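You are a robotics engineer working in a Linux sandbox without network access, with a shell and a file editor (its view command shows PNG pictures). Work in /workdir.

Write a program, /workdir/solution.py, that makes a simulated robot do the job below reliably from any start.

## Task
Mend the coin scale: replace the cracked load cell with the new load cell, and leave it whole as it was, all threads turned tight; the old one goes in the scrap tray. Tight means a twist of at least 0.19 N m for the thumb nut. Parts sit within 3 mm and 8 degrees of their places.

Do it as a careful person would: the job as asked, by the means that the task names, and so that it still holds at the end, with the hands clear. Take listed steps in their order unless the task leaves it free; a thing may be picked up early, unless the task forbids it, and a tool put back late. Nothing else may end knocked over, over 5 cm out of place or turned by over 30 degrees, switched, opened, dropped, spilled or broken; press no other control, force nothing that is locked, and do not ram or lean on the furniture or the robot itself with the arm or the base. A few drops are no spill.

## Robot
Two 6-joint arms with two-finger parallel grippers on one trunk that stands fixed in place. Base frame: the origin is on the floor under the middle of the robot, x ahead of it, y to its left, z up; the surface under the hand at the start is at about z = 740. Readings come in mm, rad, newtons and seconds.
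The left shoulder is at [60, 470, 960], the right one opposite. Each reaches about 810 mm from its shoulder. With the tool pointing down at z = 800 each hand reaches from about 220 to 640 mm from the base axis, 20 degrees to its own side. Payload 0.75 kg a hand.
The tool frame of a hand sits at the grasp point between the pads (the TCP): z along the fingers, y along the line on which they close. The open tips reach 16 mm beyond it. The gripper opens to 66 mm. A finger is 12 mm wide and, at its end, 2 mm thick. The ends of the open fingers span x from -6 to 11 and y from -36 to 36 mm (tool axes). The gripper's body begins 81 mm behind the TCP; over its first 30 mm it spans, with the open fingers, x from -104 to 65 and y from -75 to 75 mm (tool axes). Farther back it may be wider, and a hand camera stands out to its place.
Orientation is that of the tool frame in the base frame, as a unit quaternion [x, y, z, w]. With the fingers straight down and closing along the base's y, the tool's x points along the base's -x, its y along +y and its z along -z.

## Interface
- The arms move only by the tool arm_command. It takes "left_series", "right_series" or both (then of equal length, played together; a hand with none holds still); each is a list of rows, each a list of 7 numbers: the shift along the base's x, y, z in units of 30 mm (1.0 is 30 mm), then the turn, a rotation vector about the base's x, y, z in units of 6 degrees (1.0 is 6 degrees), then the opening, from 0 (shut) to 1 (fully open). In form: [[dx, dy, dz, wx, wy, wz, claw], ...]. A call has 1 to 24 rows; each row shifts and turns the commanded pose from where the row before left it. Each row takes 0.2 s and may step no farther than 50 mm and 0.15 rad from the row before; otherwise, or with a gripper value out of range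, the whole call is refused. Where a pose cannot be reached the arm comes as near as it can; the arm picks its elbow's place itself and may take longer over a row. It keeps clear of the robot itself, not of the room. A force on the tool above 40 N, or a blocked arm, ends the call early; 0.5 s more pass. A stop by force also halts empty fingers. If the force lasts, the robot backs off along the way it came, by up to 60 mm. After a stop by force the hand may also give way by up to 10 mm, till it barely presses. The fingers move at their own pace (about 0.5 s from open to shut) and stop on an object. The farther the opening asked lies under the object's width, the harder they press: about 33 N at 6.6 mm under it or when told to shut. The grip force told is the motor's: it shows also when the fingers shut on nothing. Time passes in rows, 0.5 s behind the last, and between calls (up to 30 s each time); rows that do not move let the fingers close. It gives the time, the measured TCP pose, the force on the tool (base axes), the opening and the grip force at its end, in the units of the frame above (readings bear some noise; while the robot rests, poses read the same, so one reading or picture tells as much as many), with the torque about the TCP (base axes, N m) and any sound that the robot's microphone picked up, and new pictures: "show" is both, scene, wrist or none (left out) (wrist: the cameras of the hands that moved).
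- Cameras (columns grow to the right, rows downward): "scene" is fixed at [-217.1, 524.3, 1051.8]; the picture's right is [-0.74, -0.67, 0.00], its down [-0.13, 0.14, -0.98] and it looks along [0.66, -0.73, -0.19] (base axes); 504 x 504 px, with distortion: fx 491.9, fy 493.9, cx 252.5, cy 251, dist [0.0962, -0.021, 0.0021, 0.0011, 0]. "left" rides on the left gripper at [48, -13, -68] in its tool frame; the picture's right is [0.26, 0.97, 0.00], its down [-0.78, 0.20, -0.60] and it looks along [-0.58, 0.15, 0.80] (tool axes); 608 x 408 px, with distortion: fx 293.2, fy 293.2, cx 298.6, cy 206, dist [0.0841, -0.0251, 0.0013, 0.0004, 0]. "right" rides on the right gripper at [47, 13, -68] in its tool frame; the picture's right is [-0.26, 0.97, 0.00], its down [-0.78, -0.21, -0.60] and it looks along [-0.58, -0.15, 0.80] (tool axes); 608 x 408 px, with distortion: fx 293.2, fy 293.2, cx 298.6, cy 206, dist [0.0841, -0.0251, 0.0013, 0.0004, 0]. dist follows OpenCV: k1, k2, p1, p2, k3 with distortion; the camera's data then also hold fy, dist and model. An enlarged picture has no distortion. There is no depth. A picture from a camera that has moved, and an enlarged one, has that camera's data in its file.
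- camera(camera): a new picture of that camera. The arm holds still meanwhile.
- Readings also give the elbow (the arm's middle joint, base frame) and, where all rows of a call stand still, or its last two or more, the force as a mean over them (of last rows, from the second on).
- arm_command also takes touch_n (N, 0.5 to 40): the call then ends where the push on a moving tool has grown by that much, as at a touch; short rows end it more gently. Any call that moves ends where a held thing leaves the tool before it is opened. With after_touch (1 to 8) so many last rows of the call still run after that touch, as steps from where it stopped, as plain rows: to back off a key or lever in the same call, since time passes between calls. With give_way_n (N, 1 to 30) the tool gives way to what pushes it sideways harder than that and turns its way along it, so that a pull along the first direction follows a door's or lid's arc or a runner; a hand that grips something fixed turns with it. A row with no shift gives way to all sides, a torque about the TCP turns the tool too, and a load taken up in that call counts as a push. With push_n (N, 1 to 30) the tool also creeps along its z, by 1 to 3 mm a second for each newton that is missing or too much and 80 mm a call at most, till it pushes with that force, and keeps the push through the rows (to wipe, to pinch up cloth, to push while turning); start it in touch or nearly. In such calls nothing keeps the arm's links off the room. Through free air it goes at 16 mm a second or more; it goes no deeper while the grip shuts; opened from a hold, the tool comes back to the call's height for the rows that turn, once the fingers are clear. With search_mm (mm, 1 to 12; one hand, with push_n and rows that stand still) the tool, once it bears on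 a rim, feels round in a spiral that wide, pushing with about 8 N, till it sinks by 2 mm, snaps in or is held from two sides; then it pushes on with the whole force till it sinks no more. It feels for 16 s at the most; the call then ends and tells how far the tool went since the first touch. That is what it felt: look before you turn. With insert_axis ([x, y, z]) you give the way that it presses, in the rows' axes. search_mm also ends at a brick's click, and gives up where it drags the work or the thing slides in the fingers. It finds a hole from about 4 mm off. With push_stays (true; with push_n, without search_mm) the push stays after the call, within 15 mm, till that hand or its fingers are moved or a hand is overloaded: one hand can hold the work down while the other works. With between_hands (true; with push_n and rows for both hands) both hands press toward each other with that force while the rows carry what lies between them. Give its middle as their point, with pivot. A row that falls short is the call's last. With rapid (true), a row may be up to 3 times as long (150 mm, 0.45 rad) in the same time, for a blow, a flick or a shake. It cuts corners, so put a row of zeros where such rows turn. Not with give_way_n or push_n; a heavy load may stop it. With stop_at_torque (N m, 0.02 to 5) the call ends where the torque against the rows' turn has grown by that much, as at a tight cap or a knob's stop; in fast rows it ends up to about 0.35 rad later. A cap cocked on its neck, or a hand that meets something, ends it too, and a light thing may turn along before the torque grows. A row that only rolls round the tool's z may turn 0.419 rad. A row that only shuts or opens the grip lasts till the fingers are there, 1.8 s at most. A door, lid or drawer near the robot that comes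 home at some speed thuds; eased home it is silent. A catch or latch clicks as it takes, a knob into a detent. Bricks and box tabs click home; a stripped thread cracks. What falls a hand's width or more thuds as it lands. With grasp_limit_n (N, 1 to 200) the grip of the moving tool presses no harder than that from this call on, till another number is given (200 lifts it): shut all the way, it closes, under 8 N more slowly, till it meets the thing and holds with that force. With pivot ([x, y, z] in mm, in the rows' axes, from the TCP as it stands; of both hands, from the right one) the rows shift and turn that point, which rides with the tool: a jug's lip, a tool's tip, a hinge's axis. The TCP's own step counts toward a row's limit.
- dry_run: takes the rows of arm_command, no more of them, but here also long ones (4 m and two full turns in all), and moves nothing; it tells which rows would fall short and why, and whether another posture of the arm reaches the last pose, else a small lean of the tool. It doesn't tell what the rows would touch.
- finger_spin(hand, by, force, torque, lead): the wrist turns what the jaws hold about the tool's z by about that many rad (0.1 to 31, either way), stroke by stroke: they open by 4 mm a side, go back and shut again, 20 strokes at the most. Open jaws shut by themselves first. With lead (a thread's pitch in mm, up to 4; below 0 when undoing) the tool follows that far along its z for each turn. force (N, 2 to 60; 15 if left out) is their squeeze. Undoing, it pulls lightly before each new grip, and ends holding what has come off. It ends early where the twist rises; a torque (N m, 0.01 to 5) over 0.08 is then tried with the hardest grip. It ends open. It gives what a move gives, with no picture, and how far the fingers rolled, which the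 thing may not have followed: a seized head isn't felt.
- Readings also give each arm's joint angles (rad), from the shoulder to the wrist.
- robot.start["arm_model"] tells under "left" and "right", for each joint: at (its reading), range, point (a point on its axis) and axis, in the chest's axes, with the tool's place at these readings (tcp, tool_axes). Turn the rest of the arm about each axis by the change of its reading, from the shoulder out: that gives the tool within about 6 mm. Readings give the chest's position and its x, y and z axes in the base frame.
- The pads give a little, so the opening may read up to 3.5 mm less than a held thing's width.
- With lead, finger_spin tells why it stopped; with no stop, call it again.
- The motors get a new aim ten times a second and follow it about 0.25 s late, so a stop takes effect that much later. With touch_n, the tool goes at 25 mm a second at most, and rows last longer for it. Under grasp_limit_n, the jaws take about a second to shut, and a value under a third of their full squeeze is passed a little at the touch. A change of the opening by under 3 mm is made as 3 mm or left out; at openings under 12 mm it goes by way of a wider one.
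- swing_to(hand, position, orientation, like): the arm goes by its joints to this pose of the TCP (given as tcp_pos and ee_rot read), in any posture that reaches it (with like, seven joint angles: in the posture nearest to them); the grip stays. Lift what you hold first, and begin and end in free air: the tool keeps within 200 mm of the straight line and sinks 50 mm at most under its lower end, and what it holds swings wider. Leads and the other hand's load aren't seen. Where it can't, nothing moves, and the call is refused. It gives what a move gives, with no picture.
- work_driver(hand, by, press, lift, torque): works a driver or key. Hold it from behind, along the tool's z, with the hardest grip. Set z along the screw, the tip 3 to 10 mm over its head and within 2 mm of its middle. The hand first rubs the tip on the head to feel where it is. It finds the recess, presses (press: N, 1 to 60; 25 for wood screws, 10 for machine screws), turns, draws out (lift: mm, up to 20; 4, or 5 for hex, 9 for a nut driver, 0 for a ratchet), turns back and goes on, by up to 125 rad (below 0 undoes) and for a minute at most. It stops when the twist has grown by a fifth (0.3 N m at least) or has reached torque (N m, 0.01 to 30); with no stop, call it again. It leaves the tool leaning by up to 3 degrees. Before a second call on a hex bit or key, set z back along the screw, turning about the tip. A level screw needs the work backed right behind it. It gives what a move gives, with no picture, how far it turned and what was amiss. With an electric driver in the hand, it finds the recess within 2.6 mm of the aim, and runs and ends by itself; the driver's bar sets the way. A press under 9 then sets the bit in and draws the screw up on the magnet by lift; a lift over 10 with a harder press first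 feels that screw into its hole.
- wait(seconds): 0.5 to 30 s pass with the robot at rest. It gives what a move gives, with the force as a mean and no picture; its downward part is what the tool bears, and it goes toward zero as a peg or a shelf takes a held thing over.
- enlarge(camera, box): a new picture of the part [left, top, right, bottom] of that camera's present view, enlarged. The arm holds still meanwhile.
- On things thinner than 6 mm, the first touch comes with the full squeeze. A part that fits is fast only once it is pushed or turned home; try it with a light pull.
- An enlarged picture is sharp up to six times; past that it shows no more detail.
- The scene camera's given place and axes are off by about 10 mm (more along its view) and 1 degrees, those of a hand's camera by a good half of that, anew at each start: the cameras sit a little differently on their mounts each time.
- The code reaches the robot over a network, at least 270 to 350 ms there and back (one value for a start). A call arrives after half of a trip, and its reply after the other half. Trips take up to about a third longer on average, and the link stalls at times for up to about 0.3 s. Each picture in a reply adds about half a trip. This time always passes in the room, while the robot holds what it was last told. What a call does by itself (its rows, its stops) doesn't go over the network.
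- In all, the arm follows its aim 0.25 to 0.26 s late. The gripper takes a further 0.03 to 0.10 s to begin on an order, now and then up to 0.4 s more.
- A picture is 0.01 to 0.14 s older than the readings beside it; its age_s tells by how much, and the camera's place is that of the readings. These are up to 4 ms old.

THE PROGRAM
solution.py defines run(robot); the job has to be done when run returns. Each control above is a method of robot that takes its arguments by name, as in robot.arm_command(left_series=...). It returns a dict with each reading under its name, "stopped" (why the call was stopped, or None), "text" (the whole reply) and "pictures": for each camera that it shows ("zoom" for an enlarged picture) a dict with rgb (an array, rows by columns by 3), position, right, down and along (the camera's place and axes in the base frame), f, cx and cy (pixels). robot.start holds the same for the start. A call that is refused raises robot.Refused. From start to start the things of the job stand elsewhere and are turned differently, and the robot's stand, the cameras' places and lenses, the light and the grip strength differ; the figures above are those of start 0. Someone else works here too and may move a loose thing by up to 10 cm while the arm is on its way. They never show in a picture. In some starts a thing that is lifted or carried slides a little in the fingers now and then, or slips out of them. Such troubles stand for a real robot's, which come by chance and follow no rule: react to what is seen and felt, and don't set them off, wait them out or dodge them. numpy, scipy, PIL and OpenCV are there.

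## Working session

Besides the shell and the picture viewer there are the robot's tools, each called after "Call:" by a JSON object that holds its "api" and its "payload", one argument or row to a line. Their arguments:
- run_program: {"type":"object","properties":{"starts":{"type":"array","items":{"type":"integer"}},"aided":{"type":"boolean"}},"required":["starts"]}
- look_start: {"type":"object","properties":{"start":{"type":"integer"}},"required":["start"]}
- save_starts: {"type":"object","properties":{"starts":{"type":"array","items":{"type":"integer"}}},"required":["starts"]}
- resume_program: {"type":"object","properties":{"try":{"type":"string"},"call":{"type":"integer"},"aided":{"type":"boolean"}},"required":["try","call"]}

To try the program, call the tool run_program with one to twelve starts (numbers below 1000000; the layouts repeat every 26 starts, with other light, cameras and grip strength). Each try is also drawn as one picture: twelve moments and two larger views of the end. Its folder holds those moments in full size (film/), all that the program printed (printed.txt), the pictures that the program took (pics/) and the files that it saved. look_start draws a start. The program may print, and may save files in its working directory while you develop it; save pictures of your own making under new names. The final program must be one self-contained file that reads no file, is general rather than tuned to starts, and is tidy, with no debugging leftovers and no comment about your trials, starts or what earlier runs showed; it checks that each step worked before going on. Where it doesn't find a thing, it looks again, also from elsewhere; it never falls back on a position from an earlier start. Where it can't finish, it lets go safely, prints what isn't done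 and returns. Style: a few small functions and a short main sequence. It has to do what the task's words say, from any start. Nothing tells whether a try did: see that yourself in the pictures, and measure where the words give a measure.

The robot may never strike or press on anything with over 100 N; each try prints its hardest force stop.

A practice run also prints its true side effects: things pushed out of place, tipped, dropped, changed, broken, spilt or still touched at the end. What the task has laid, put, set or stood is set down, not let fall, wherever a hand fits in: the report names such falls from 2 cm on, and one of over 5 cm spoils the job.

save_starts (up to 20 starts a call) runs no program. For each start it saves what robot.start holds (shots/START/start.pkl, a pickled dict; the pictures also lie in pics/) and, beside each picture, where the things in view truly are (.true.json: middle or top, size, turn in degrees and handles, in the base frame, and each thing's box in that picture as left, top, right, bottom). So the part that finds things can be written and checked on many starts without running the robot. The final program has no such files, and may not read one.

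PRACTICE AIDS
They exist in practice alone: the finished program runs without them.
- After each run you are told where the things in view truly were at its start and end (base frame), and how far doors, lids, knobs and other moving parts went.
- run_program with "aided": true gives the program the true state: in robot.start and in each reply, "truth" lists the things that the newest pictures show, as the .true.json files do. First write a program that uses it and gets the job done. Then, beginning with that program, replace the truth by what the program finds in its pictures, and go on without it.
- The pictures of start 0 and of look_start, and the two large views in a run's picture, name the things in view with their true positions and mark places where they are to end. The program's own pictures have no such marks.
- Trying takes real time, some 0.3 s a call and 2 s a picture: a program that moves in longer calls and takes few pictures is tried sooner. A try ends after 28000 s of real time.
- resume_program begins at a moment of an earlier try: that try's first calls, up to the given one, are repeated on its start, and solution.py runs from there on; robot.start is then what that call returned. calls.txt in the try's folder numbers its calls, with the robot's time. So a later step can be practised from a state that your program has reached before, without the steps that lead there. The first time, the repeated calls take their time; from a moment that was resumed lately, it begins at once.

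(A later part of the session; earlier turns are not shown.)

```bash
cd /workdir && cat src/60_skills.py
```

```text
# ---------------------------------------------------------------- planning a grip and a way

LEANS = (0, 8, -8, 16, -16, 24, -24, 30, -30)


def obstacles(bench, but=()):
    return [(BASE, np.eye(4))] + [(t.shape, t.pose) for t in bench.lying(but)]


def clashes(bench, arm, T, width, but):
    """Whether the hand at this pose would touch the board, a thing, the robot's stand or what stands behind."""
    near = [(shape, P) for shape, P in obstacles(bench, but) if norm(gap(P, T)[:2]) < 260]
    for part, margin in ((fingers(min(width, 66)), 1.5), (PALM, 6)):
        points = carry(T, part.points)
        x, _, z = carry(inv(arm.base), points).T
        if points[:, 2].min() < min(margin, 0) or BEHIND.holds(points, 0) or ((x < 200) & (z < 850)).any():
            return True
        for shape, P in near:
            if shape.holds(carry(inv(P), points), margin) or part.holds(carry(inv(T) @ P, shape.points), margin):
                return True
    return False


def grip_on(thing, yaw, y, lean):
    """The tool's pose in the thing's axes."""
    T = upright(0, 0, 0, yaw, lean)
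    pad = carry(T, (0, 0, 12))
    return at(-pad[0], y - pad[1], thing.low - carry(T, FINGER[:2])[:, 2].min()) @ T


def grip_cost(bench, arm, thing, grip, place):
    """What it costs to hold the thing at a place, and above it; inf where the arm cannot."""
    T = place @ grip
    strain = arm.strain(raised(T, min(45, max(20, 88 - place[2, 3]))))
    return strain if strain < np.inf and not clashes(bench, arm, T, thing.width + 14, [thing]) else np.inf


def best_place(bench, arm, thing, grip, places, limit=np.inf):
    """The cheapest (cost, pose) of the places, given alike, for this grip; its cost has to stay under limit."""
    best = np.inf, None
    for extra, place in sorted(places, key=lambda p: p[0]):
        if extra >= min(limit, best[0]):
            break
        best = min(best, (extra + grip_cost(bench, arm, thing, grip, place), place), key=lambda p: p[0])
    return best


def plan(bench, thing, start, places):
    """The best (cost, arm, grip, place) to take a thing from start to one of the places."""
    best, least = (np.inf, None, None, None), min((cost for cost, _ in places), default=np.inf)
    for lean, arm, (cost, yaw, y) in product(LEANS, bench.arms, thing.holds):
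        grip, cost = grip_on(thing, yaw, y, lean), cost + abs(lean) / 10
        if cost + least < best[0]:
            cost += grip_cost(bench, arm, thing, grip, start)
        if cost + least < best[0]:
            extra, place = best_place(bench, arm, thing, grip, places, best[0] - cost)
            best = min(best, (cost + extra, arm, grip, place), key=lambda p: p[0])
    return best


def room_for(bench, thing, yaw):
    """The board's cells where the thing, turned along or across the board, has room for itself and the fingers."""
    free = bench.free.astype(np.uint8)
    for shape, P in obstacles(bench, [thing]):
        corners = (carry(P, shape.points)[:, :2] - bench.CELLS[0, 0, :2]) / 4
        cv2.fillConvexPoly(free, cv2.convexHull(corners[:, ::-1].round().astype(np.int32)), 0)
    half = np.abs(carry(at(yaw=yaw), thing.shape.points)[:, :2]).max(0)
    half = (half + np.where(np.abs(2 * half - thing.width) < 3, 20, 10)) // 4
    return cv2.erode(free, np.ones((2 * half + 1).astype(int), np.uint8), borderType=cv2.BORDER_CONSTANT,
                     borderValue=0) > 0


def free_places(bench, thing, yaws=(0,)):
    return [at(*point, yaw) for yaw in yaws for point in bench.CELLS[::3, ::3][room_for(bench, thing, yaw)[::3, ::3]]]


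def off_middle(bench, place):
    """How far a place is from the stretch before the scale where the hands pass things on; 1 at its rim."""
    x, y, _ = place[:3, 3] - (-135, bench.arms[0].base[1, 3], 0)
    return max(abs(x) / 70, abs(y) / 130)


def parking(bench, thing, yaws=(0,)):
    """Free places with their cost: best close by, and out of the way."""
    return [(norm(place[:2, 3]) / 200 + 4 * (off_middle(bench, place) < 1), place)
            for place in free_places(bench, thing, yaws)]


def route(bench, thing, places):
    """A plan for the whole way, else for its first half, after which another grip goes on; and whether it is whole."""
    cost, *whole = plan(bench, thing, thing.pose, places)
    if cost < 7:
        return *whole, True
    halfway = sorted(free_places(bench, thing, (0, 180)), key=lambda place: off_middle(bench, place))[:90:5]
    onward = [(plan(bench, thing, place, places)[0], place) for place in halfway]
    detour, *half = plan(bench, thing, thing.pose, onward)
    if min(cost, detour) == np.inf:
        raise Trouble(f'neither hand can move the {thing.name}')
    return (*whole, True) if cost < detour + 2 else (*half, False)


def lowest(bench, arm, T):
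    """The height of the lowest point of the hand and its load, at the tool pose T."""
    points = [FINGER[:2]] + [carry(t.pose, t.shape.points) for t in bench.load(arm)]
    return carry(T, np.vstack(points))[:, 2].min()


def travel(bench, arm, goal):
    """Go up, across and down to a pose, clear of all that lies along the way."""
    for other in bench.arms:
        if other is not arm:
            rest(other)
    start = arm.now
    points = np.vstack([carry(P, shape.points) for shape, P in obstacles(bench)])
    way = np.linspace(start[:2, 3], goal[:2, 3], 20)
    apart = norm(points[:, None, :2] - way, axis=2).min(1)
    span = 90 if bench.load(arm) else 50
    ceiling = max(38, (points[:, 2] - 0.5 * (apart - span).clip(0)).max()) + 12
    stops = [raised(T, max(0, ceiling - lowest(bench, arm, T))) for T in (start, goal)]
    if norm(gap(start, goal)[:2]) < 15 and norm(gap(start, goal)[3:]) < 10:
        stops = []
    if arm.move(*[T for T in stops if min(norm(gap(T, start)), norm(gap(T, goal))) > 1], goal):
        raise Trouble('the hand was stopped on its way')


# ---------------------------------------------------------------- taking and setting down

def above(thing, grip, clearance):
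    """The tool's pose on the way to a grip, with the fingertips that far above the thing."""
    return raised(thing.pose @ grip, thing.height - thing.low + clearance)


def reach_for(bench, arm, thing, grip, spot):
    """Bring the open fingers round a thing, which spot finds anew in each picture."""
    arm.opening = min(66, thing.width + 14)
    travel(bench, arm, above(thing, grip, 16))
    for clearance in (5, None):
        spot(bench.look(arm))
        goal = above(thing, grip, clearance) if clearance else thing.pose @ grip
        arm.move(goal, pace=12)
        arm.trim(goal, 1.5 if clearance else 1.2, 3 if clearance else 1.5)


def check_grip(arm, thing):
    if abs(arm.width - thing.width + 0.6) > 2.5:
        raise Trouble(f'the fingers do not hold the {thing.name}')


def check_hold(bench, arm, thing):
    """See how the thing sits in the fingers now; gives the picture."""
    check_grip(arm, thing)
    photo = bench.look(arm)
    if not any(bench.spot(arm, photo, thing, thing.squared(), *leeway) for leeway in ((HELD, 12), (SLID, 50))):
        raise Trouble(f'the {thing.name} is not in the hand as it was')
    return photo


def lift(bench, arm, thing):
    """Draw the gripped thing straight up, off whatever it sits on."""
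    check_grip(arm, thing)
    thing.pose, thing.holder, thing.seated = inv(arm.now) @ thing.pose, arm, False
    if arm.move(raised(arm.now, thing.depth + 12), pace=6, free=False):
        raise Trouble(f'the {thing.name} did not come up')
    check_hold(bench, arm, thing)


def take(bench, arm, thing, grip):
    reach_for(bench, arm, thing, grip, lambda photo: thing.seated or bench.spot_lying(arm, photo, thing))
    arm.open(0)
    lift(bench, arm, thing)


def release(bench, arm, thing):
    """Let go and back off; gives a picture from there."""
    thing.pose, thing.holder = arm.now @ thing.pose, None
    arm.move(raised(arm.now, thing.height - thing.low + 14), pace=15, opening=thing.width + 12)
    return bench.look(arm)


def hover(bench, arm, thing, place, height):
    travel(bench, arm, raised(place, height) @ inv(thing.pose))
    return check_hold(bench, arm, thing)


def lower(bench, arm, thing, place):
    arm.move(raised(place, 8) @ inv(thing.pose), raised(place, -2.5) @ inv(thing.pose), pace=12, free=False)
    check_grip(arm, thing)
    bench.spot_lying(arm, release(bench, arm, thing), thing)


def set_down(bench, arm, thing, place):
    hover(bench, arm, thing, place, 42)
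    i, j = ((carry(place, thing.shape.points)[:, :2] - bench.CELLS[0, 0, :2]) / 4).round().astype(int).T
    if bench.free[i, j].mean() < 0.8:
        raise Trouble(f'the place for the {thing.name} is taken')
    lower(bench, arm, thing, place)


def park(bench, arm, thing, yaws=(0, 180, 90, -90)):
    """Set a held thing down on a free place."""
    place = best_place(bench, arm, thing, inv(thing.pose), parking(bench, thing, yaws))[1]
    if place is None:
        raise Trouble(f'there is no room for the {thing.name}')
    set_down(bench, arm, thing, place)


def lay_in_tray(bench, arm, thing, place):
    within = inv(bench.tray.pose) @ place
    bench.spot_lying(arm, hover(bench, arm, thing, place, 42), bench.tray)
    place = levelled(bench.tray.pose) @ within
    arm.move(raised(place, 42) @ inv(thing.pose))
    lower(bench, arm, thing, place)


def bring(bench, thing, places, put=set_down):
    """Take a thing to the best of the places, in two goes where one grip does not reach."""
    for _ in range(3):
        arm, grip, place, whole = route(bench, thing, places)
        take(bench, arm, thing, grip)
        if whole:
            return put(bench, arm, thing, place)
        set_down(bench, arm, thing, place)
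    raise Trouble(f'the {thing.name} did not get to its place')


# ---------------------------------------------------------------- fitting a thing on its pins, studs or peg

def height_over(bench, arm, thing, seat):
    check_hold(bench, arm, thing)
    return gap(seat, arm.now @ thing.pose)[2]


def align(bench, arm, thing, seat):
    """Bring a held thing just above the start of its way down onto its seat."""
    arm.move(raised(seat, thing.depth + 4) @ inv(thing.pose), pace=6)
    for _ in range(4):
        check_hold(bench, arm, thing)
        if arm.trim(raised(seat, thing.depth + 4) @ inv(thing.pose), 0.6):
            return


def engage(bench, arm, thing, seat):
    """Press the thing lightly on, and rub it round where it does not drop in; tells whether it has."""
    start = arm.now
    down = height_over(bench, arm, thing, seat) - thing.depth + 5
    arm.press(raised(start, -down * t) for t in (0.3, 0.6, 0.8, 1))
    for radius in (2, 4):
        if height_over(bench, arm, thing, seat) < thing.depth - 1.7:
            return True
        spiral = [at(r * np.cos(a), r * np.sin(a), -down) @ start
                  for r, a in zip(np.r_[np.linspace(radius / 2, radius, 15), 0], np.arange(16) * 0.85)]
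        arm.press(spiral)
    return height_over(bench, arm, thing, seat) < thing.depth - 1.7


def push_home(bench, arm, thing, seat):
    """Slide the thing the rest of its way down; tells whether it got there."""
    for _ in range(2):
        arm.move(raised(arm.now, -gap(seat, arm.now @ thing.pose)[2] - 3), pace=4, free=False)
        if height_over(bench, arm, thing, seat) < 1:
            return True
    return False


def insert(bench, arm, thing, seat):
    hover(bench, arm, thing, seat, thing.depth + 14)
    for _ in range(4):
        align(bench, arm, thing, seat)
        if engage(bench, arm, thing, seat):
            if thing.shape is NUT or push_home(bench, arm, thing, seat):
                return
        bench.jolt(0.5)
        arm.move(raised(arm.now, thing.depth + 12 - gap(seat, arm.now @ thing.pose)[2]), pace=6, free=False)
        check_hold(bench, arm, thing)
    raise Trouble(f'the {thing.name} did not go onto its seat')


def seat_on(bench, arm, thing, seat):
    insert(bench, arm, thing, seat)
    photo = release(bench, arm, thing)
    thing.seated = bench.spot(arm, photo, thing, seat, SEATED) and norm(gap(seat, thing.pose) / [2.5, 2.5, 2, 4, 4, 3]) < 1
    if not thing.seated:
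        bench.spot_lying(arm, photo, thing)
        raise Trouble(f'the {thing.name} does not sit right')
```

```bash
cd /workdir && cat src/70_nuts.py src/80_main.py dev/log.py tools/build.py
```

```text
# ---------------------------------------------------------------- turning the nuts

TIGHT = 0.3


class Spinner:
    """Turns a nut on its stud, stroke by stroke, with the arm and the lean that allow the longest strokes."""

    def __init__(self, bench, nut):
        self.bench, self.nut, self.yaw, best = bench, nut, None, -np.inf
        for lean, arm in product((0, 8, 14, 20, 26), bench.arms):
            grip = grip_on(nut, 0, 0, lean)
            if best < 330 - 3 * lean:
                fine = ''.join('01'[int(grip_cost(bench, arm, nut, grip, nut.seat @ at(yaw=yaw)) < 2.5)]
                               for yaw in range(0, 360, 10)) * 2
                run = max(fine.split('0'), key=len)
                span = min(10 * len(run) - 10, 320)
                if span >= 40 and span - 3 * lean > best:
                    best, self.arm, self.grip, self.span, self.lean = span - 3 * lean, arm, grip, span, lean
                    self.middle = 10 * fine.index(run) + 5 * len(run) - 5
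        if best == -np.inf:
            raise Trouble('neither hand can turn the thumb nut')

    @property
    def height(self):
        return self.nut.pose[2, 3] - self.nut.seat[2, 3]

    def hand(self, yaw):
        return self.nut.seat @ at(0, 0, self.height, yaw) @ self.grip

    def swing(self, angle, step, down=0, **options):
        """Turn the hand about the stud, in steps of that many degrees; gives the reason for a stop."""
        arm, path = self.arm, [self.arm.q]
        off = gap(self.hand(self.yaw), arm.now)[2]
        for t in np.linspace(0, 1, int(abs(angle) / step) + 2)[1:]:
            goal = raised(self.hand(self.yaw + t * angle), off - down * min(1, 4 * t))
            path.append(arm.solve(goal, path[-1], WHOLE if self.lean else FINE))
        stop = arm.follow(path[1:], free=bool(options.get('opening')), **options)
        done = norm(np.array(path) - arm.q, axis=1).argmin() / (len(path) - 1)
        self.yaw += done * angle
        self.yaw += yaw_of(arm.now @ inv(self.hand(self.yaw)))
        self.bench.jolt(0.4)
        return stop

    def spot(self, photo):
        """See how high the nut stands over its seat; tells whether it is on its stud."""
        if not self.bench.spot(self.arm, photo, self.nut, self.nut.pose, ON_STUD):
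            return False
        self.nut.pose = raised(self.nut.seat, self.height)
        return True

    def measure(self, photo):
        self.nut.lost = not self.spot(photo)
        if self.nut.lost:
            raise Trouble('the thumb nut is not on its stud')

    def regrip(self, sense):
        """Bring the open fingers round the nut at the start of a stroke; sense is 1 to undo and -1 to do up."""
        start = self.middle - sense * self.span / 2
        if self.yaw is None:
            self.nut.pose, self.nut.seated = raised(self.nut.seat, self.height), False
            reach_for(self.bench, self.arm, self.nut, at(yaw=start) @ self.grip, self.measure)
        else:
            self.swing(start - self.yaw, 12 if self.lean else 24, opening=self.nut.width + 12)
            self.measure(self.bench.look(self.arm))
            self.arm.trim(self.hand(start), 1.3, 1.8)
        self.yaw = start

    def undo(self):
        """Turn the nut off its thread and lift it off the stud."""
        turns = self.height / PITCH
        for _ in range(4 + 3600 // self.span):
            self.regrip(1)
            if turns < THREAD - 0.5:
                turns = np.clip(turns, self.height / PITCH - 0.7, self.height / PITCH + 0.7)
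            end = self.yaw + min(self.span, 360 * (THREAD + 0.6 - turns))
            turns += (end - self.yaw) / 360
            if self.height < 0.5:
                self.swing(30, 5, opening=0)
            self.swing(end - self.yaw, 9 if self.lean else 24, 1.5 * (turns > THREAD - 0.5),
                       opening=0 if self.arm.opening else None)
            check_grip(self.arm, self.nut)
            if turns > THREAD - 0.4 and (not self.spot(self.bench.look(self.arm)) or turns > THREAD + 0.5
                                         or self.height > THREAD + 1.3):
                self.nut.pose = self.nut.pose @ at(yaw=self.yaw)
                return lift(self.bench, self.arm, self.nut)
        raise Trouble('the thumb nut did not come undone')

    def put_on(self):
        """Fetch the nut, set it on its stud and start it on the thread with the same grip."""
        bench, arm, nut = self.bench, self.arm, self.nut
        self.yaw = self.middle + self.span / 2
        places = [(abs(turn) / 200, at(*nut.pose[:3, 3], self.yaw - turn)) for turn in range(-40, 320, 20)]
        if best_place(bench, arm, nut, self.grip, places)[1] is None:
            bring(bench, nut, [best_place(bench, arm, nut, self.grip, parking(bench, nut, [self.middle]))])
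            return self.put_on()
        nut.pose = best_place(bench, arm, nut, self.grip, places)[1]
        take(bench, arm, nut, self.grip)
        insert(bench, arm, nut, nut.seat @ at(0, 0, THREAD, self.yaw))
        nut.pose, nut.holder = raised(nut.seat, THREAD), None
        self.swing(-self.span, 8, 3)

    def do_up(self):
        """Turn the nut down till it has twice stopped the hand on its seat."""
        stops = 0
        for _ in range(6 + 3600 // self.span):
            self.regrip(-1)
            far = self.height - 1 > PITCH * self.span / 360
            self.arm.open(0)
            check_grip(self.arm, self.nut)
            step = 3 if stops else 8 if self.lean or not far else 24
            stop = self.swing(-(40 if stops else self.span), step, 2.5 if self.height > THREAD - 1 else 1,
                              stop_at_torque=TIGHT if stops or far else TIGHT / 2)
            stops = stops + 1 if stop and not far else 0
            if stops == 2:
                self.arm.move(self.hand(self.yaw) @ at(z=-20), pace=12, opening=self.nut.width + 12)
                self.measure(self.bench.look(self.arm))
                self.nut.seated = self.height < 1
                if self.nut.seated:
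                    self.nut.pose = self.nut.seat
                    return
                break
        raise Trouble('the thumb nut did not get tight')
# ---------------------------------------------------------------- the steps of the job

def on_stud(nut):
    return norm(gap(nut.seat, nut.pose)[:2]) < 3 and nut.pose[2, 3] < STUD_TOP


def put_aside(bench, thing):
    bring(bench, thing, parking(bench, thing))


def unscrew(bench, nut):
    if not on_stud(nut):
        return put_aside(bench, nut)
    spinner = Spinner(bench, nut)
    spinner.undo()
    park(bench, spinner.arm, nut, spinner.middle + np.array([0, -60, 60]))


def scrap(bench, cell):
    bring(bench, cell, [(0, levelled(bench.tray.pose) @ IN_TRAY @ at(yaw=yaw)) for yaw in (0, 180)], lay_in_tray)


def refit(bench, thing):
    seats = {bench.new: bench.old.seat, bench.plate: bench.plate.seat}
    if thing is bench.carrier:
        seats[thing] = bench.new.pose @ ON_CELL
    if thing is bench.scoop:
        seats[thing] = bench.carrier.pose @ ON_CARRIER
    bring(bench, thing, [(0, seats[thing])], seat_on)


def screw_on(bench, nut):
    spinner = Spinner(bench, nut)
    if not on_stud(nut):
        spinner.put_on()
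    spinner.do_up()
# ================================================================ development only
import pickle,time,os,traceback,base64,zlib
np.set_printoptions(suppress=True,precision=2,linewidth=220)
_f=open('log.txt','w');LOG=[];CALL=[0,0.0];TRUTH={}
def say(*a): print('[%d %.0fs]'%tuple(CALL),*a,file=_f,flush=True)
class Spy:
    def __init__(s,r): s._r=r;s.start=r.start;s.Refused=r.Refused
    def __getattr__(s,n):
        f=getattr(s._r,n)
        def g(**kw):
            CALL[0]+=1;r=f(**kw);CALL[1]=r.get('clock',CALL[1])
            t=r.get('truth')
            if t: TRUTH['t']=t if isinstance(t,list) else t['things']
            if n in('camera','enlarge'): LOG.append(dict(kind='shot',call=CALL[0]))
            if n not in('arm_command','camera','wait','enlarge') or r.get('stopped') or 'sound' in r.get('text',''): say(n,{k:v for k,v in kw.items() if 'series' not in k},'->',' | '.join(l for l in r['text'].split('\n') if not l.startswith(('left_','right_','chest','clock'))))
            return r
        return g
def truth(name):
    return [t for t in TRUTH.get('t',[]) if t['name']==name]
def s6(T): return np.r_[T[:3,3],turn_of(at(yaw=-yaw_of(T))@T)[:2],yaw_of(T)]
def wrap(cls,name,after):
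    f=getattr(cls,name) if cls else globals()[name]
    def g(*a,**k):
        r=f(*a,**k);after(r,*a,**k);return r
    if cls: setattr(cls,name,g)
    else: globals()[name]=g
FIT=[None]
def _photo(r,arm): r.call=CALL[0];r.hand=arm.name
wrap(Arm,'photo',_photo)
def _find(r,photo,shape,guess,blockers,spread,reach=0):
    FIT[0]=r;LOG.append(dict(kind='fit',call=photo.call,hand=photo.hand,T=r[0],guess=guess,share=r[1],px=photo.outline(shape,r[0],blockers)[1].astype(np.float32),px0=photo.outline(shape,guess,blockers)[1].astype(np.float32),spread=spread,reach=reach))
wrap(None,'find',_find)
_learn=Arm.learn
def learn(arm,seen,noise):
    m=gap(arm.now,seen);ok=_learn(arm,seen,noise);say('  scale',arm.name,'share %.2f'%FIT[0][1],'miss',m,'sd',np.sqrt(np.diag(noise)),'' if ok else 'REFUSED');return ok
Arm.learn=learn
def _sight(r,bench,arm,photo,start=None):
    if not r: say('  scale not seen, share %.2f'%FIT[0][1],len(LOG[-1]['px']))
    LOG.append(dict(kind='look',call=photo.call,hand=arm.name,view=arm.view,mount=arm.mount,q=arm.q,width=arm.width,things=[(t.name,t.pose,t.holder and t.holder.name,t.seated) for t in bench.things],truth=TRUTH.get('t')))
wrap(Bench,'sight_scale',_sight)
def _spot(r,bench,arm,photo,thing,*a,**k):
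    L=LOG[-1];say('  spot',thing.name,'held' if thing.holder else '',r,'share %.2f'%FIT[0][1],'n',len(L['px']),'moved',six(inv(L['guess'])@L['T']),'at',s6(arm.now@thing.pose if thing.holder else thing.pose))
wrap(Bench,'spot',_spot)
def _disc(r,bench,arm,photo,thing): say('  discover',thing.name,'' if thing.lost else s6(thing.pose))
wrap(Bench,'discover',_disc)
def _hunt(r,photo,view,shape,anchor,pixels,blockers,spread):
    say('  hunt',len(pixels),[round(f[1],2) for f in r])
    if r: LOG.append(dict(kind='fit',call=photo.call,hand=photo.hand,T=r[0][0],guess=r[0][0],share=r[0][1],px=photo.outline(shape,r[0][0],blockers)[1],px0=np.array(pixels)))
wrap(None,'hunt',_hunt)
def _follow(r,arm,path,free=True,**o):
    if not len(path): return
    LOG.append(dict(kind='move',call=CALL[0],hand=arm.name,aim=arm.aim,q=arm.q,goal=path[-1],lag=arm.lag,sag=arm.sag,free=free,stop=r,J=arm.forward(arm.q)[1],T=arm.forward(arm.q)[0],width=arm.width,F=arm.force,M=arm.moment,n=len(path),opts=o))
    g=arm.placed(path[-1]);say('move',arm.name,len(path),'to',g[:3,3],'err',gap(g,arm.now),'off',((arm.aim-arm.q)*1000).round(),'F',arm.force,'M',arm.moment,'w',arm.width,o or '',r or '')
wrap(Arm,'follow',_follow)
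def _open(r,arm,width,**o): say('open',arm.name,width,'->',arm.width,arm.reply[arm.name+'_grasp_force'],'F',arm.force,'M',arm.moment,'at',arm.now[:3,3])
wrap(Arm,'open',_open)
def snapshot(bench,tag):
    S=dict(arms=[{k:v for k,v in a.__dict__.items() if k not in('robot','reply')} for a in bench.arms],free=bench.free,things=[{k:(v and v.name if k=='holder' else v) for k,v in t.__dict__.items() if k in('pose','seated','holder','lost')} for t in bench.things],call=CALL[0])
    LOG.append(dict(kind='snap',tag=tag,call=CALL[0],state=S));say('=== snapshot',tag)
def restore(bench,blob):
    S=pickle.loads(zlib.decompress(base64.b64decode(blob)))
    for a,d in zip(bench.arms,S['arms']):
        a.__dict__.update(d)
        if 'short' not in d: a.lag=np.sign(a.lag);a.sag=np.zeros(6)
    bench.free=S['free'];CALL[0]=S['call']
    for t,d in zip(bench.things,S['things']):
        t.__dict__.update(d);t.lost=d.get('lost',t.pose is None);t.holder=t.holder and [a for a in bench.arms if a.name==t.holder][0]
def harness(main):
    def run(robot):
        t=time.process_time()
        try: main(Spy(robot))
        except Exception: say(traceback.format_exc());print(traceback.format_exc()[-600:])
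        finally: say('cpu',time.process_time()-t);pickle.dump(LOG,open('log.pkl','wb'))
    return run
def _route(r,bench,thing,places):
    say('ROUTE',thing.name,r[0].name,'lean %d'%round(180-tilt_of(r[1])),'grip at',r[1][:3,3],'x',r[1][:3,0],'from',s6(thing.pose),'to',s6(r[2]),'whole' if r[3] else 'half')
wrap(None,'route',_route)
def _spin(r,s,bench,nut): say('SPINNER',s.arm.name,'lean',s.lean,'span',s.span,'middle',s.middle)
wrap(Spinner,'__init__',_spin)
def _meas(r,s,photo): say('HEIGHT %.2f'%s.height,r,'yaw',s.yaw)
wrap(Spinner,'spot',_meas)
def _swing(r,s,angle,step,down=0,**o): say('SWING %.0f step %d down %.1f -> yaw %.1f'%(angle,step,down,s.yaw),'off',gap(s.hand(s.yaw),s.arm.now))
wrap(Spinner,'swing',_swing)
def _ho(r,bench,arm,thing,seat): say('OVER',thing.name,'depth',thing.depth,gap(seat,arm.now@thing.pose))
wrap(None,'height_over',_ho)
"""build.py [exp.py] [run tag]  -> solution.py; without arguments the final program"""
import sys,glob,pickle,zlib,base64
parts=[open(f).read().strip('\n') for f in sorted(glob.glob('/workdir/src/*.py'))]
if len(sys.argv)>1:
    parts.append(open('/workdir/dev/log.py').read())
    if len(sys.argv)>2:
        L=pickle.load(open(glob.glob(f'/workdir/runs/{sys.argv[2]}*/log.pkl')[0],'rb'))
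        e=[e for e in L if e['kind']=='snap' and e['tag']==sys.argv[3]][-1]
        parts.append('BLOB=%r'%base64.b64encode(zlib.compress(pickle.dumps(e['state']))));print('resume at call',e['call'])
    parts.append(open(sys.argv[1]).read())
open('/workdir/solution.py','w').write('\n\n\n'.join(parts)+'\n')
compile(open('/workdir/solution.py').read(),'s','exec')
```

```bash
cd /workdir && cat exp/e10.py tools/fake.py tools/fakes.sh tools/runlib.py tools/show.py tools/dev.py tools/plancheck.py tools/sub.py; cat tmp/p1.py; ls runs | tail -30
```

```text
@harness
def run(robot):
    b=Bench(robot)
    if robot.start['clock']>1:
        restore(b,BLOB)
        for a in b.arms: a.read(robot.start)
    else:
        survey(b);snapshot(b,'surveyed')
        for t in (b.scoop,b.carrier): put_aside(b,t);snapshot(b,t.name.split()[-1])
        for k,t in enumerate(b.nuts): unscrew(b,t);snapshot(b,'nut%d'%k)
        put_aside(b,b.plate);snapshot(b,'plate')
        scrap(b,b.old);snapshot(b,'old')
    refit(b,b.new);snapshot(b,'new')
    refit(b,b.plate);snapshot(b,'plate2')
    for k,t in enumerate(b.nuts[::-1]): screw_on(b,t);snapshot(b,'tight%d'%k)
    for t in (b.carrier,b.scoop): refit(b,t);snapshot(b,t.name.split()[-1]+'2')
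    for a in b.arms: rest(a)
"""fake.py START... : runs solution.py against a kinematic stand-in with stubbed vision (logic check only)"""
import sys,os,pickle,glob,json,types,numpy as np
os.makedirs('/workdir/tmp/fake',exist_ok=True);os.chdir('/workdir/tmp/fake')
exec(compile(open('/workdir/solution.py').read(),'solution.py','exec'))
EV=os.environ.get('EV','');rng=np.random.default_rng(int(os.environ.get('SEED',0)))
class Refused(Exception): pass
class Fake:
    Refused=Refused
    def __init__(s,n):
        s.start=pickle.load(open(f'/workdir/shots/{n}/start.pkl','rb'));s.r={k:v for k,v in s.start.items() if k!='pictures'};T={}
        for f in glob.glob(f'/workdir/shots/{n}/pics/*.true.json'):
            for t in json.load(open(f))['things']: T[t['name']]=t
        s.o=np.r_[T['coin scale base']['centre'][:2],749];s.b=Bench(s);t=T['new load cell']
        s.b.new.pose=at(*(np.array(t['centre'])-s.o)[:2],0,t['yaw']+90);s.b.tray.pose=at(-115,-250)
        s.turns={};s.cmd={};s.lifts=0
        for a in s.b.arms: a.base=at(*-s.o);s.cmd[a.name]=a.forward(a.aim)[0];a.w=66
        for t in s.b.nuts: t.turns=0;t.on=True
    def floor(s,t,P):
        x,y,z=P[:3,3];seats={s.b.new:s.b.old.seat,s.b.carrier:at(0,-25,50),s.b.scoop:at(0,-25,61.9)}
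        seat=seats.get(t,t.seat)
        if norm(gap(seat,P)[:2])<5: return seat[2,3]+(0 if t not in s.b.nuts else min(t.turns,6))
        return 4 if norm(gap(s.b.tray.pose,P)[:2])<40 else 0
    def arm_command(s,stop_at_torque=None,rapid=False,touch_n=None,**kw):
        stop=None
        for a in s.b.arms:
            rows=kw.get(a.name+'_series')
            if rows is None: continue
            assert 1<=len(rows)<=24
            for r in rows:
                r=np.array(r);k=3 if rapid else 1;s.r['clock']+=0.2
                assert norm(r[:3])*30<=50*k and norm(r[3:6])*6<=8.594*k and 0<=r[6]<=1,r
                s.cmd[a.name]=nudged(s.cmd[a.name],np.r_[r[:3]*30,r[3:6]*6]);aim=a.inverse(s.cmd[a.name],a.q);lev=a.forward(aim)[1][2]
                c=aim-DROOP*lev+rng.normal(0,0.001,6);band=PLAY+DRAG*abs(lev);before=a.now;a.q=np.clip(a.q,c-band,c+band)
                if (a.q<a.limits[:,0]).any() or (a.q>a.limits[:,1]).any(): print('LIMIT',a.name,a.q,s.r['clock'])
                want=r[6]*66;held=s.b.load(a)
                if held and want>held[0].width:
                    t=held[0];t.pose,t.holder=levelled(a.now@t.pose),None;f=s.floor(t,t.pose)
                    if t.pose[2,3]-f>3: print('FALL',t.name,t.pose[2,3]-f)
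                    t.pose[2,3]=f;held=[]
                    if t in s.b.nuts and f>50: t.pose[:2,3]=t.seat[:2,3]
                if not held and want<a.w:
                    for t in sorted(s.b.things[:-1],key=lambda t:-t.width):
                        p=carry(inv(t.pose)@a.now,[(0,0,12)])
                        if not t.holder and want<t.width<a.w and t.shape.holds(p,1): t.pose,t.holder=inv(a.now)@t.pose,a;t.pose=t.squared();held=[t];t.z0=a.now[2,3];t.up=False;break
                a.w=held[0].width-0.6 if held else want
                for t in held:
                    P=a.now@t.pose
                    if t in s.b.nuts and norm(gap(t.seat,P)[:2])<5 and P[2,3]<67.5:
                        d=yaw_of(a.now@inv(before))/360;t.turns=min(6.0,t.turns+d)
                        if t.turns<-0.06-(stop_at_torque or 9)/3 and d<0 or t.turns<-0.25: stop='torque'
                    f=s.floor(t,P)
                    if P[2,3]<f or (t in s.b.nuts and t.turns<5.9): a.q=a.solve(raised(a.now,f-P[2,3]))
                    if not t.up and a.now[2,3]>t.z0+14:
                        t.up=True;s.lifts+=1
                        if f'slip{s.lifts},' in EV+',':
                            P=a.now@t.pose;t.holder=None;t.pose=at(*((P[:2,3]+[6,5]) if P[2,3]<40 else (-100,150)),0,yaw_of(P)+20);a.w=0;stop='slipped';print('SLIP',t.name)
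                if stop: break
            T=a.forward(a.q)[0];s.r[a.name+'_tcp_pos']=T[:3,3];s.r[a.name+'_ee_rot']=Rotation.from_matrix(T[:3,:3]).as_quat()
            q=np.zeros(7);q[JOINTS]=a.q;s.r[a.name+'_joint angles']=q;s.r[a.name+'_gripper_width']=a.w
        s.r['clock']+=0.85
        if 'move' in EV and not hasattr(s,'moved') and s.lifts>=6 and any(norm(gap(a.now,s.b.new.pose)[:3])<150 for a in s.b.arms):
            s.moved=1;s.b.new.pose=at(-120,120,0,70);s.b.tray.pose=at(-100,-290,0,20);print('MOVED')
        return dict(s.r,stopped=stop,text='')
    def camera(s,camera): s.r['clock']+=0.9;return dict(s.r,pictures={camera:None},text='')
class Photo:
    def __init__(s,p): pass
def twin(b,t): return F.b.things[b.things.index(t)]
def true(t): return t.holder.now@t.pose if t.holder else t.pose
def spot(b,arm,photo,t,guess,spread,reach=0):
    P=true(twin(b,t));P=inv(arm.now)@P if t.holder else P
    if t.shape is NUT: P=P@at(yaw=yaw_of(inv(P)@guess))
    ok=norm(gap(P,guess)[:3])<3+3*max(spread[:3]) and norm(gap(P,guess)[3:])<25
    if ok: t.pose=P
    say('  spot',t.name,ok);return ok
def discover(b,arm,photo,t,*a):
    P=true(twin(b,t))
    if norm(gap(P,arm.now)[:2])<170: t.pose,t.lost=P,False
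    say('  discover',t.name,not t.lost)
def chart(b,arm,photo): b.free[2:-4,2:-2]=True
def calibrate_camera(arm): arm.mount=np.eye(4);return True
def find_scale(b,arm): arm.base=at(*-F.o);return True
Bench.spot,Bench.discover,Bench.chart,Bench.sight_scale=spot,discover,chart,lambda *a:True
for n in map(int,sys.argv[1:]):
    rng=np.random.default_rng(n+100*int(os.environ.get('SEED',0)));_f=open(f'log_{n}.txt','w');F=Fake(n);run(F)
    print(n,'%.0fs'%F.r['clock'],'calls',CALL[0],[(t.name.split()[-1],true(t)[:3,3].round(),round(yaw_of(true(t)))) for t in F.b.things],[round(t.turns,2) for t in F.b.nuts],flush=True);CALL[0]=0
#!/bin/bash
cd /workdir; export OMP_NUM_THREADS=1 OPENBLAS_NUM_THREADS=1
printf '%s\n' "$@" | timeout 570 xargs -P2 -n1 python3 tools/fake.py 2>&1 | sed 's/array//g;s/np.float64//g;s/  */ /g' | grep -v '^$'
exec(open('/workdir/tools/dev.py').read())
def loadrun(r):
    d=glob.glob(f'/workdir/runs/{r}*')[0];L=pickle.load(open(d+'/log.pkl','rb'))
    shots=[e['call'] for e in L if e['kind']=='shot'];fs=sorted([f for f in glob.glob(d+'/pics/*.png') if not os.path.basename(f).startswith('000_')],key=lambda f:int(os.path.basename(f).split('_')[0]))
    files=dict(zip(shots,fs[len(fs)-len(shots):]))
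    looks={e['call']:e for e in L if e['kind']=='look'}
    return L,files,looks
def pic(files,c): return loadpic(files[c][:-4])
"""show.py run [calls...] : overlays of the fits"""
import sys,glob,pickle,cv2,numpy as np,os
d=glob.glob(f'/workdir/runs/{sys.argv[1]}*')[0];L=pickle.load(open(d+'/log.pkl','rb'))
K=float(os.environ.get('K',1));N=int(os.environ.get('N',3));OFF=int(os.environ.get('OFF',0));RAW=os.environ.get('RAW')
shots=[e['call'] for e in L if e['kind']=='shot'];fs=sorted([f for f in glob.glob(d+'/pics/*.png') if not os.path.basename(f).startswith('000_')],key=lambda f:int(os.path.basename(f).split('_')[0]))
files=dict(zip(shots,fs[len(fs)-len(shots):]))
calls=[]
for a in sys.argv[2:]:
    if '-' in a: x,y=map(int,a.split('-'));calls+=[c for c in sorted(files) if x<=c<=y]
    else: calls.append(int(a))
ims=[]
for c in calls:
    im=cv2.imread(files[c]);im=((im/255.)**0.8*255).astype(np.uint8);im=cv2.resize(im,None,fx=K,fy=K,interpolation=cv2.INTER_CUBIC);t=str(c)
    for i,e in enumerate([e for e in L if e['kind']=='fit' and e['call']==c]):
        t+=' %.2f'%e['share']
        if not RAW:
          for p in (e['px']+0.5)*K-0.5: cv2.circle(im,tuple(np.round(p*16).astype(int)),10,[(0,0,255),(255,0,255),(0,255,255),(255,255,0)][i%4],-1,cv2.LINE_AA,4)
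    cv2.putText(im,t,(5,20),0,0.6,(0,0,0),4);cv2.putText(im,t,(5,20),0,0.6,(0,255,255),1)
    if os.environ.get('CROP'):
        x0,y0,x1,y1=[int(int(v)*K) for v in os.environ['CROP'].split(',')];im=np.ascontiguousarray(im[y0:y1,x0:x1]);cv2.putText(im,t,(5,20),0,0.6,(0,0,0),4);cv2.putText(im,t,(5,20),0,0.6,(0,255,255),1)
    ims.append(im)
H=max(i.shape[0] for i in ims);W=max(i.shape[1] for i in ims);ims=[cv2.copyMakeBorder(i,0,H-i.shape[0],0,W-i.shape[1],0) for i in ims]
while len(ims)%N: ims.append(ims[0]*0)
cv2.imwrite('/workdir/tmp/a.png',np.vstack([np.hstack(ims[i:i+N]) for i in range(0,len(ims),N)]))
import sys,glob,pickle,json,os
_src=''.join(open(f).read()+'\n\n' for f in sorted(glob.glob('/workdir/src/*.py')))
exec(compile(_src,'srcall','exec'))
np.set_printoptions(suppress=True,precision=2,linewidth=200)
def draw(photo,items,k=2,gamma=0.8,crop=None):
    im=((photo.rgb[...,::-1]/255.)**gamma*255).astype(np.uint8)
    im=cv2.resize(im,None,fx=k,fy=k,interpolation=cv2.INTER_CUBIC)
    cols=[(0,0,255),(0,255,255),(255,0,255),(255,255,0),(0,255,0),(255,128,0),(255,255,255)]
    for i,it in enumerate(items):
        shape,T=it[:2];bl=it[2] if len(it)>2 else ()
        _,px,n,w=photo.outline(shape,T,bl)
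        for p in (px+0.5)*k-0.5: cv2.circle(im,tuple(np.round(p*16).astype(int)),12,cols[i%7],-1,cv2.LINE_AA,4)
    if crop: im=im[crop[1]*k:crop[3]*k,crop[0]*k:crop[2]*k]
    return im
def tile(ims,n,out='/workdir/tmp/a.png'):
    H=max(i.shape[0] for i in ims); W=max(i.shape[1] for i in ims)
    ims=[cv2.copyMakeBorder(i,0,H-i.shape[0],0,W-i.shape[1],0) for i in ims]
    while len(ims)%n: ims.append(ims[0]*0)
    cv2.imwrite(out,np.vstack([np.hstack(ims[i:i+n]) for i in range(0,len(ims),n)]))
def label(im,t):
    im=np.ascontiguousarray(im);cv2.putText(im,str(t),(5,20),0,0.6,(0,0,0),4);cv2.putText(im,str(t),(5,20),0,0.6,(0,255,255),1);return im
def rectify(photo,T,o,ex,ey,rx,ry,k=8,grid=10,gamma=0.8):
    """plane o+a*ex+b*ey of the frame T (->camera)"""
    a=np.arange(rx[0],rx[1],1/k);b=np.arange(ry[1],ry[0],-1/k)
    A,B=np.meshgrid(a,b);P=np.array(o)+A.reshape(-1,1)*ex+B.reshape(-1,1)*ey
    uv=photo.project(carry(T,P)).astype(np.float32).reshape(*A.shape,2)
    im=cv2.remap(((photo.rgb[...,::-1]/255.)**gamma*255).astype(np.uint8),uv[...,0],uv[...,1],cv2.INTER_CUBIC)
    ov=im.copy()
    for g in np.arange(np.ceil(rx[0]/grid)*grid,rx[1],grid):
        u=int(round((g-rx[0])*k));cv2.line(ov,(u,0),(u,im.shape[0]),(0,0,255),1);cv2.putText(im,'%g'%g,(u+2,12),0,0.4,(0,255,255),1);cv2.putText(ov,'%g'%g,(u+2,12),0,0.4,(0,255,255),1)
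    for g in np.arange(np.ceil(ry[0]/grid)*grid,ry[1],grid):
        v=int(round((ry[1]-g)*k));cv2.line(ov,(0,v),(im.shape[1],v),(0,0,255),1);cv2.putText(im,'%g'%g,(2,v-2),0,0.4,(0,255,255),1);cv2.putText(ov,'%g'%g,(2,v-2),0,0.4,(0,255,255),1)
    return cv2.addWeighted(im,0.6,ov,0.4,0)
def TT(p,R):
    T=np.eye(4);T[:3,:3]=R;T[:3,3]=p;return T
def merge(items):
    class S(Shape):
        def __init__(s): pass
    m=S();m.planes=[];m.corners=[]
    m.points=np.vstack([carry(T,s.points) for s,T in items]);m.steps=np.vstack([s.steps@T[:3,:3].T for s,T in items]);m.normals=np.vstack([s.normals@T[:3,:3].T for s,T in items]);m.sharp=np.concatenate([s.sharp for s,T in items])
    for s,T in items: m.planes+=[p@inv(T) for p in s.planes]
    return m
def lock(ph,shape,T0,c=(0,50,60),bl=(),spread=[20,20,20,5,5,5],reach=70):
    best=None;c=carry(T0,[c])[0]
    for dz in (-15,0,15):
      for rz in (-4,0,4):
        T=pose(c/norm(c)*dz+c,(0,0,rz))@pose(-c)@T0;sc,sh=scan(ph,shape,T,bl,reach,3)
        T=pose(np.r_[sh*c[2]/ph.focus[0],0])@T
        r=settle([(ph,shape,bl)],T,T0,spread,widths=(8,6,4,3,2,2,1.4,1,1))
        if best is None or r[1]>best[1]: best=r
    return best
X,Y,Z=np.eye(3)
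from scipy.spatial import cKDTree
def match(photo,shape,T,bl,width):
    points,pixels,normals,weights=photo.outline(shape,T,bl)
    offsets=np.arange(-np.ceil(2.5*width+1),np.ceil(2.5*width+1)+0.1,0.5)
    e=photo.profile(pixels,normals,offsets)
    before,here,after=e[:,:-2],e[:,1:-1],e[:,2:]
    where=offsets[1:-1]+0.25*(after-before)/(2*here-before-after).clip(1e-6)
    likely=((here>before)&(here>=after))*here**2/(here**2+FAINT**2)
    likely=likely*np.sqrt(here/(here+4*FAINT))*np.exp(-0.5*(where/width).clip(-9,9)**2)
    total=likely.sum(1);miss=(likely*where.clip(-99,99)).sum(1)/(total+1e-9)
    return points,pixels,normals,weights*total/(total+0.1),miss
def bundle(build,par,free,groups,widths,sd=2.0,verbose=True):
    """build(par)->dict of shapes; groups: [key,[photos],T,blockers]"""
    par=dict(par)
    for width in widths:
        sh=build(par);D={k:[] for k in sh}
        for f in free:
            p2=dict(par);p2[f]+=0.05;s2=build(p2)
            for k in sh:
                a,b=sh[k],s2[k];ta=a.steps/norm(a.steps,axis=1)[:,None];tb=b.steps/norm(b.steps,axis=1)[:,None]
                _,nn=cKDTree(b.points).query(a.points,k=6);d=b.points[nn]-a.points[:,None];t=tb[nn]
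                d-=t*(d*t).sum(2,keepdims=True);cost=norm(d,axis=2)+5*(1-np.abs((t*ta[:,None]).sum(2)));j=cost.argmin(1);d=d[np.arange(len(d)),j];d[cost.min(1)>0.12]=0
                D[k].append(d/0.05)
        n=len(free);N=n+6*len(groups);H=np.eye(N)*1e-4;g=np.zeros(N);H[:n,:n]+=np.eye(n)/sd**2;res=[]
        for gi,G in enumerate(groups):
            key,phs,T,bl=G;tree=cKDTree(sh[key].points)
            for ph in phs:
                if len(ph.outline(sh[key],T,bl)[0])<6: continue
                pts,px,nr,w,miss=match(ph,sh[key],T,bl,width);idx=tree.query(pts)[1]
                J=np.zeros((len(pts),N))
                for i in range(n): J[:,i]=((ph.project(carry(T,pts+0.01*D[key][i][idx]))-px)*nr).sum(1)*100
                for i,d in enumerate(0.01*np.eye(6)): J[:,n+6*gi+i]=((ph.project(carry(T@pose(d[:3],d[3:]),pts))-px)*nr).sum(1)*100
                H+=J.T@(J*w[:,None]);g+=J.T@(w*miss);res.append(np.sqrt((w*miss**2).sum()/w.sum()))
        x=np.linalg.solve(H,g)
        for i,f in enumerate(free): par[f]+=x[i]
        for gi,G in enumerate(groups): G[2]=G[2]@pose(x[n+6*gi:n+6*gi+3],x[n+6*gi+3:n+6*gi+6])
        if verbose: print(width,'rms',np.mean(res).round(3),'maxstep',np.abs(x[:n]).max().round(2),flush=True)
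    s=np.sqrt(np.diag(inv(H)))
    print({f:(round(float(par[f]),2),round(float(s[i]),2)) for i,f in enumerate(free)})
    return par
def loadpic(f):
    d=json.load(open(f+'.json'));d['rgb']=cv2.imread(f+'.png')[...,::-1].copy();return Photo(d)
MOUNT0={}
for h,s in (('left',-1),('right',1)):
    M=np.eye(4);M[:3]=np.array([[-.256*s,.967,0],[-.776,-.205*s,-.596],[-.576,-.153*s,.803],[47.5,12.7*s,-67.1]]).T
    M[:3,:3]=Rotation.from_matrix(M[:3,:3]).as_matrix();MOUNT0[h]=M
def calib(h,vs):
    views=[(ph,fingers(round(w,1),8),()) for ph,w in vs];best=None
    for dz in range(-24,25,6):
        T=pose((0,0,dz))@inv(MOUNT0[h]);sc,sh=scan(views[0][0],views[0][1],T,(),60,3);T=pose(np.r_[sh*(97+dz)/293,0])@T
        r=settle(views,T,inv(MOUNT0[h]),[6,6,6,.5,.5,.5],widths=(8,6,4,3,2,2,1.4,1,1))
        if best is None or r[1]>best[1]: best=r
    return best[0]
exec(open('/workdir/tools/dev.py').read())
import time,types
def fake(n):
    r=types.SimpleNamespace(start=pickle.load(open(f'/workdir/shots/{n}/start.pkl','rb')))
    T={}
    for f in glob.glob(f'/workdir/shots/{n}/pics/*.true.json'):
        for t in json.load(open(f))['things']: T[t['name']]=t
    b=Bench(r);c=np.array(T['coin scale base']['centre']);o=np.r_[c[:2],749]
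    for a in b.arms: a.base=at(*-o);a.q=a.solve(upright(-100,100*a.side,150,-30*a.side))
    t=T['new load cell'];b.new.pose=at(*(np.array(t['centre'])-o-[0,0,16.5]),t['yaw']+90);b.tray.pose=at(-115,-250);b.tray.lost=b.new.lost=False
    b.free[2:-2,2:-2]=True
    for y in (195,275): b.free[(np.abs(b.CELLS[...,0]+130)<26)&(np.abs(b.CELLS[...,1]-y)<12)]=False
    b.free[(b.CELLS[...,0]>92)]=False
    return b,o
def f(P): return '(%d,%d,%d)'%(*P[:2,3],round(yaw_of(P)))
def go(b,t,places,out):
    for _ in range(3):
        arm,grip,place,whole=route(b,t,places)
        cost=plan(b,t,t.pose,[(0,place)])[0]
        out.append('%s %s%d→%s c%.1f'%(t.name.split()[-1] if t not in(b.old,b.new) else t.name[:3],arm.name[0],round(180-tilt_of(grip)),f(place),cost));t.pose=place;t.seated=False
        if whole: return
for n in map(int,sys.argv[1:]):
    b,o=fake(n);out=[];t0=time.time()
    try:
        for t in (b.scoop,b.carrier): go(b,t,parking(b,t),out)
        for t in b.nuts:
            s=Spinner(b,t);out.append('SPIN %s lean %d span %d'%(s.arm.name[0],s.lean,s.span));t.pose=raised(t.seat,6);go(b,t,parking(b,t),out)
        go(b,b.plate,parking(b,b.plate),out)
        go(b,b.old,[(0,b.tray.pose@IN_TRAY@at(yaw=y)) for y in (0,180)],out)
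        go(b,b.new,[(0,b.old.seat)],out)
        go(b,b.plate,[(0,b.plate.seat)],out)
        for t in b.nuts[::-1]: go(b,t,[(0,raised(t.seat,6))],out);t.pose=t.seat
        for t in (b.carrier,b.scoop): go(b,t,[(0,t.seat)],out)
    except Trouble as e: out.append('TROUBLE '+str(e))
    print(n,o[:2],'%.0fs'%(time.time()-t0),' | '.join(out),flush=True)
def sub(f,a,b):
    f='/workdir/src/'+f if not f.startswith('/') else f
    s=open(f).read();assert s.count(a)==1,(f,a,s.count(a));open(f,'w').write(s.replace(a,b))
exec(open('/workdir/tools/dev.py').read())
import types
def state(run,n,tag):
    r=types.SimpleNamespace(start=pickle.load(open(f'/workdir/shots/{n}/start.pkl','rb')));b=Bench(r)
    L=pickle.load(open(f"/workdir/runs/{run}/log.pkl",'rb'));S=[e for e in L if e['kind']=='snap' and e['tag']==tag][-1]['state']
    for a,d in zip(b.arms,S['arms']): a.__dict__.update(d)
    b.free=S['free']
    for t,d in zip(b.things,S['things']): t.__dict__.update(d)
    return b
def draw(b,t=None):
    im=np.dstack([b.free*120]*3).astype(np.uint8)
    for s,P in obstacles(b):
        c=((carry(P,s.points)[:,:2]-b.CELLS[0,0,:2])/4)[:,::-1].round().astype(np.int32);cv2.polylines(im,[cv2.convexHull(c)],True,(0,0,255))
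    if t: im[room_for(b,t,0)]=(0,255,0)
    return cv2.resize(im[::-1,::-1],None,fx=5,fy=5,interpolation=0)
if __name__=='__main__':
    ims=[]
    for run,n,tag in (('019_start1',1,'surveyed'),('019_start1',1,'plate'),('019_start13',13,'plate'),('019_start14',14,'plate')):
        b=state(run+'/'[:0] if n!=1 else '019_start1/../019_start1',n,tag) if 0 else state(run+('' if n!=1 else '/.'),n,tag);ims.append(draw(b,b.old))
    cv2.imwrite('tmp/a.png',np.vstack([np.hstack(ims[:2]),np.hstack(ims[2:])]))
002_start1
004_start0
005_start13
006_start13
007_start39
008_start39
009_start39
010_start39
011_start0
011_start3
011_start6
012_start13
013_start13
014_start13
015_start13
016_start13
017_start13
018_start0
018_start13
018_start2
018_start6
019_start0
019_start1
019_start13
019_start14
019_start2
019_start22
019_start3
019_start6
```

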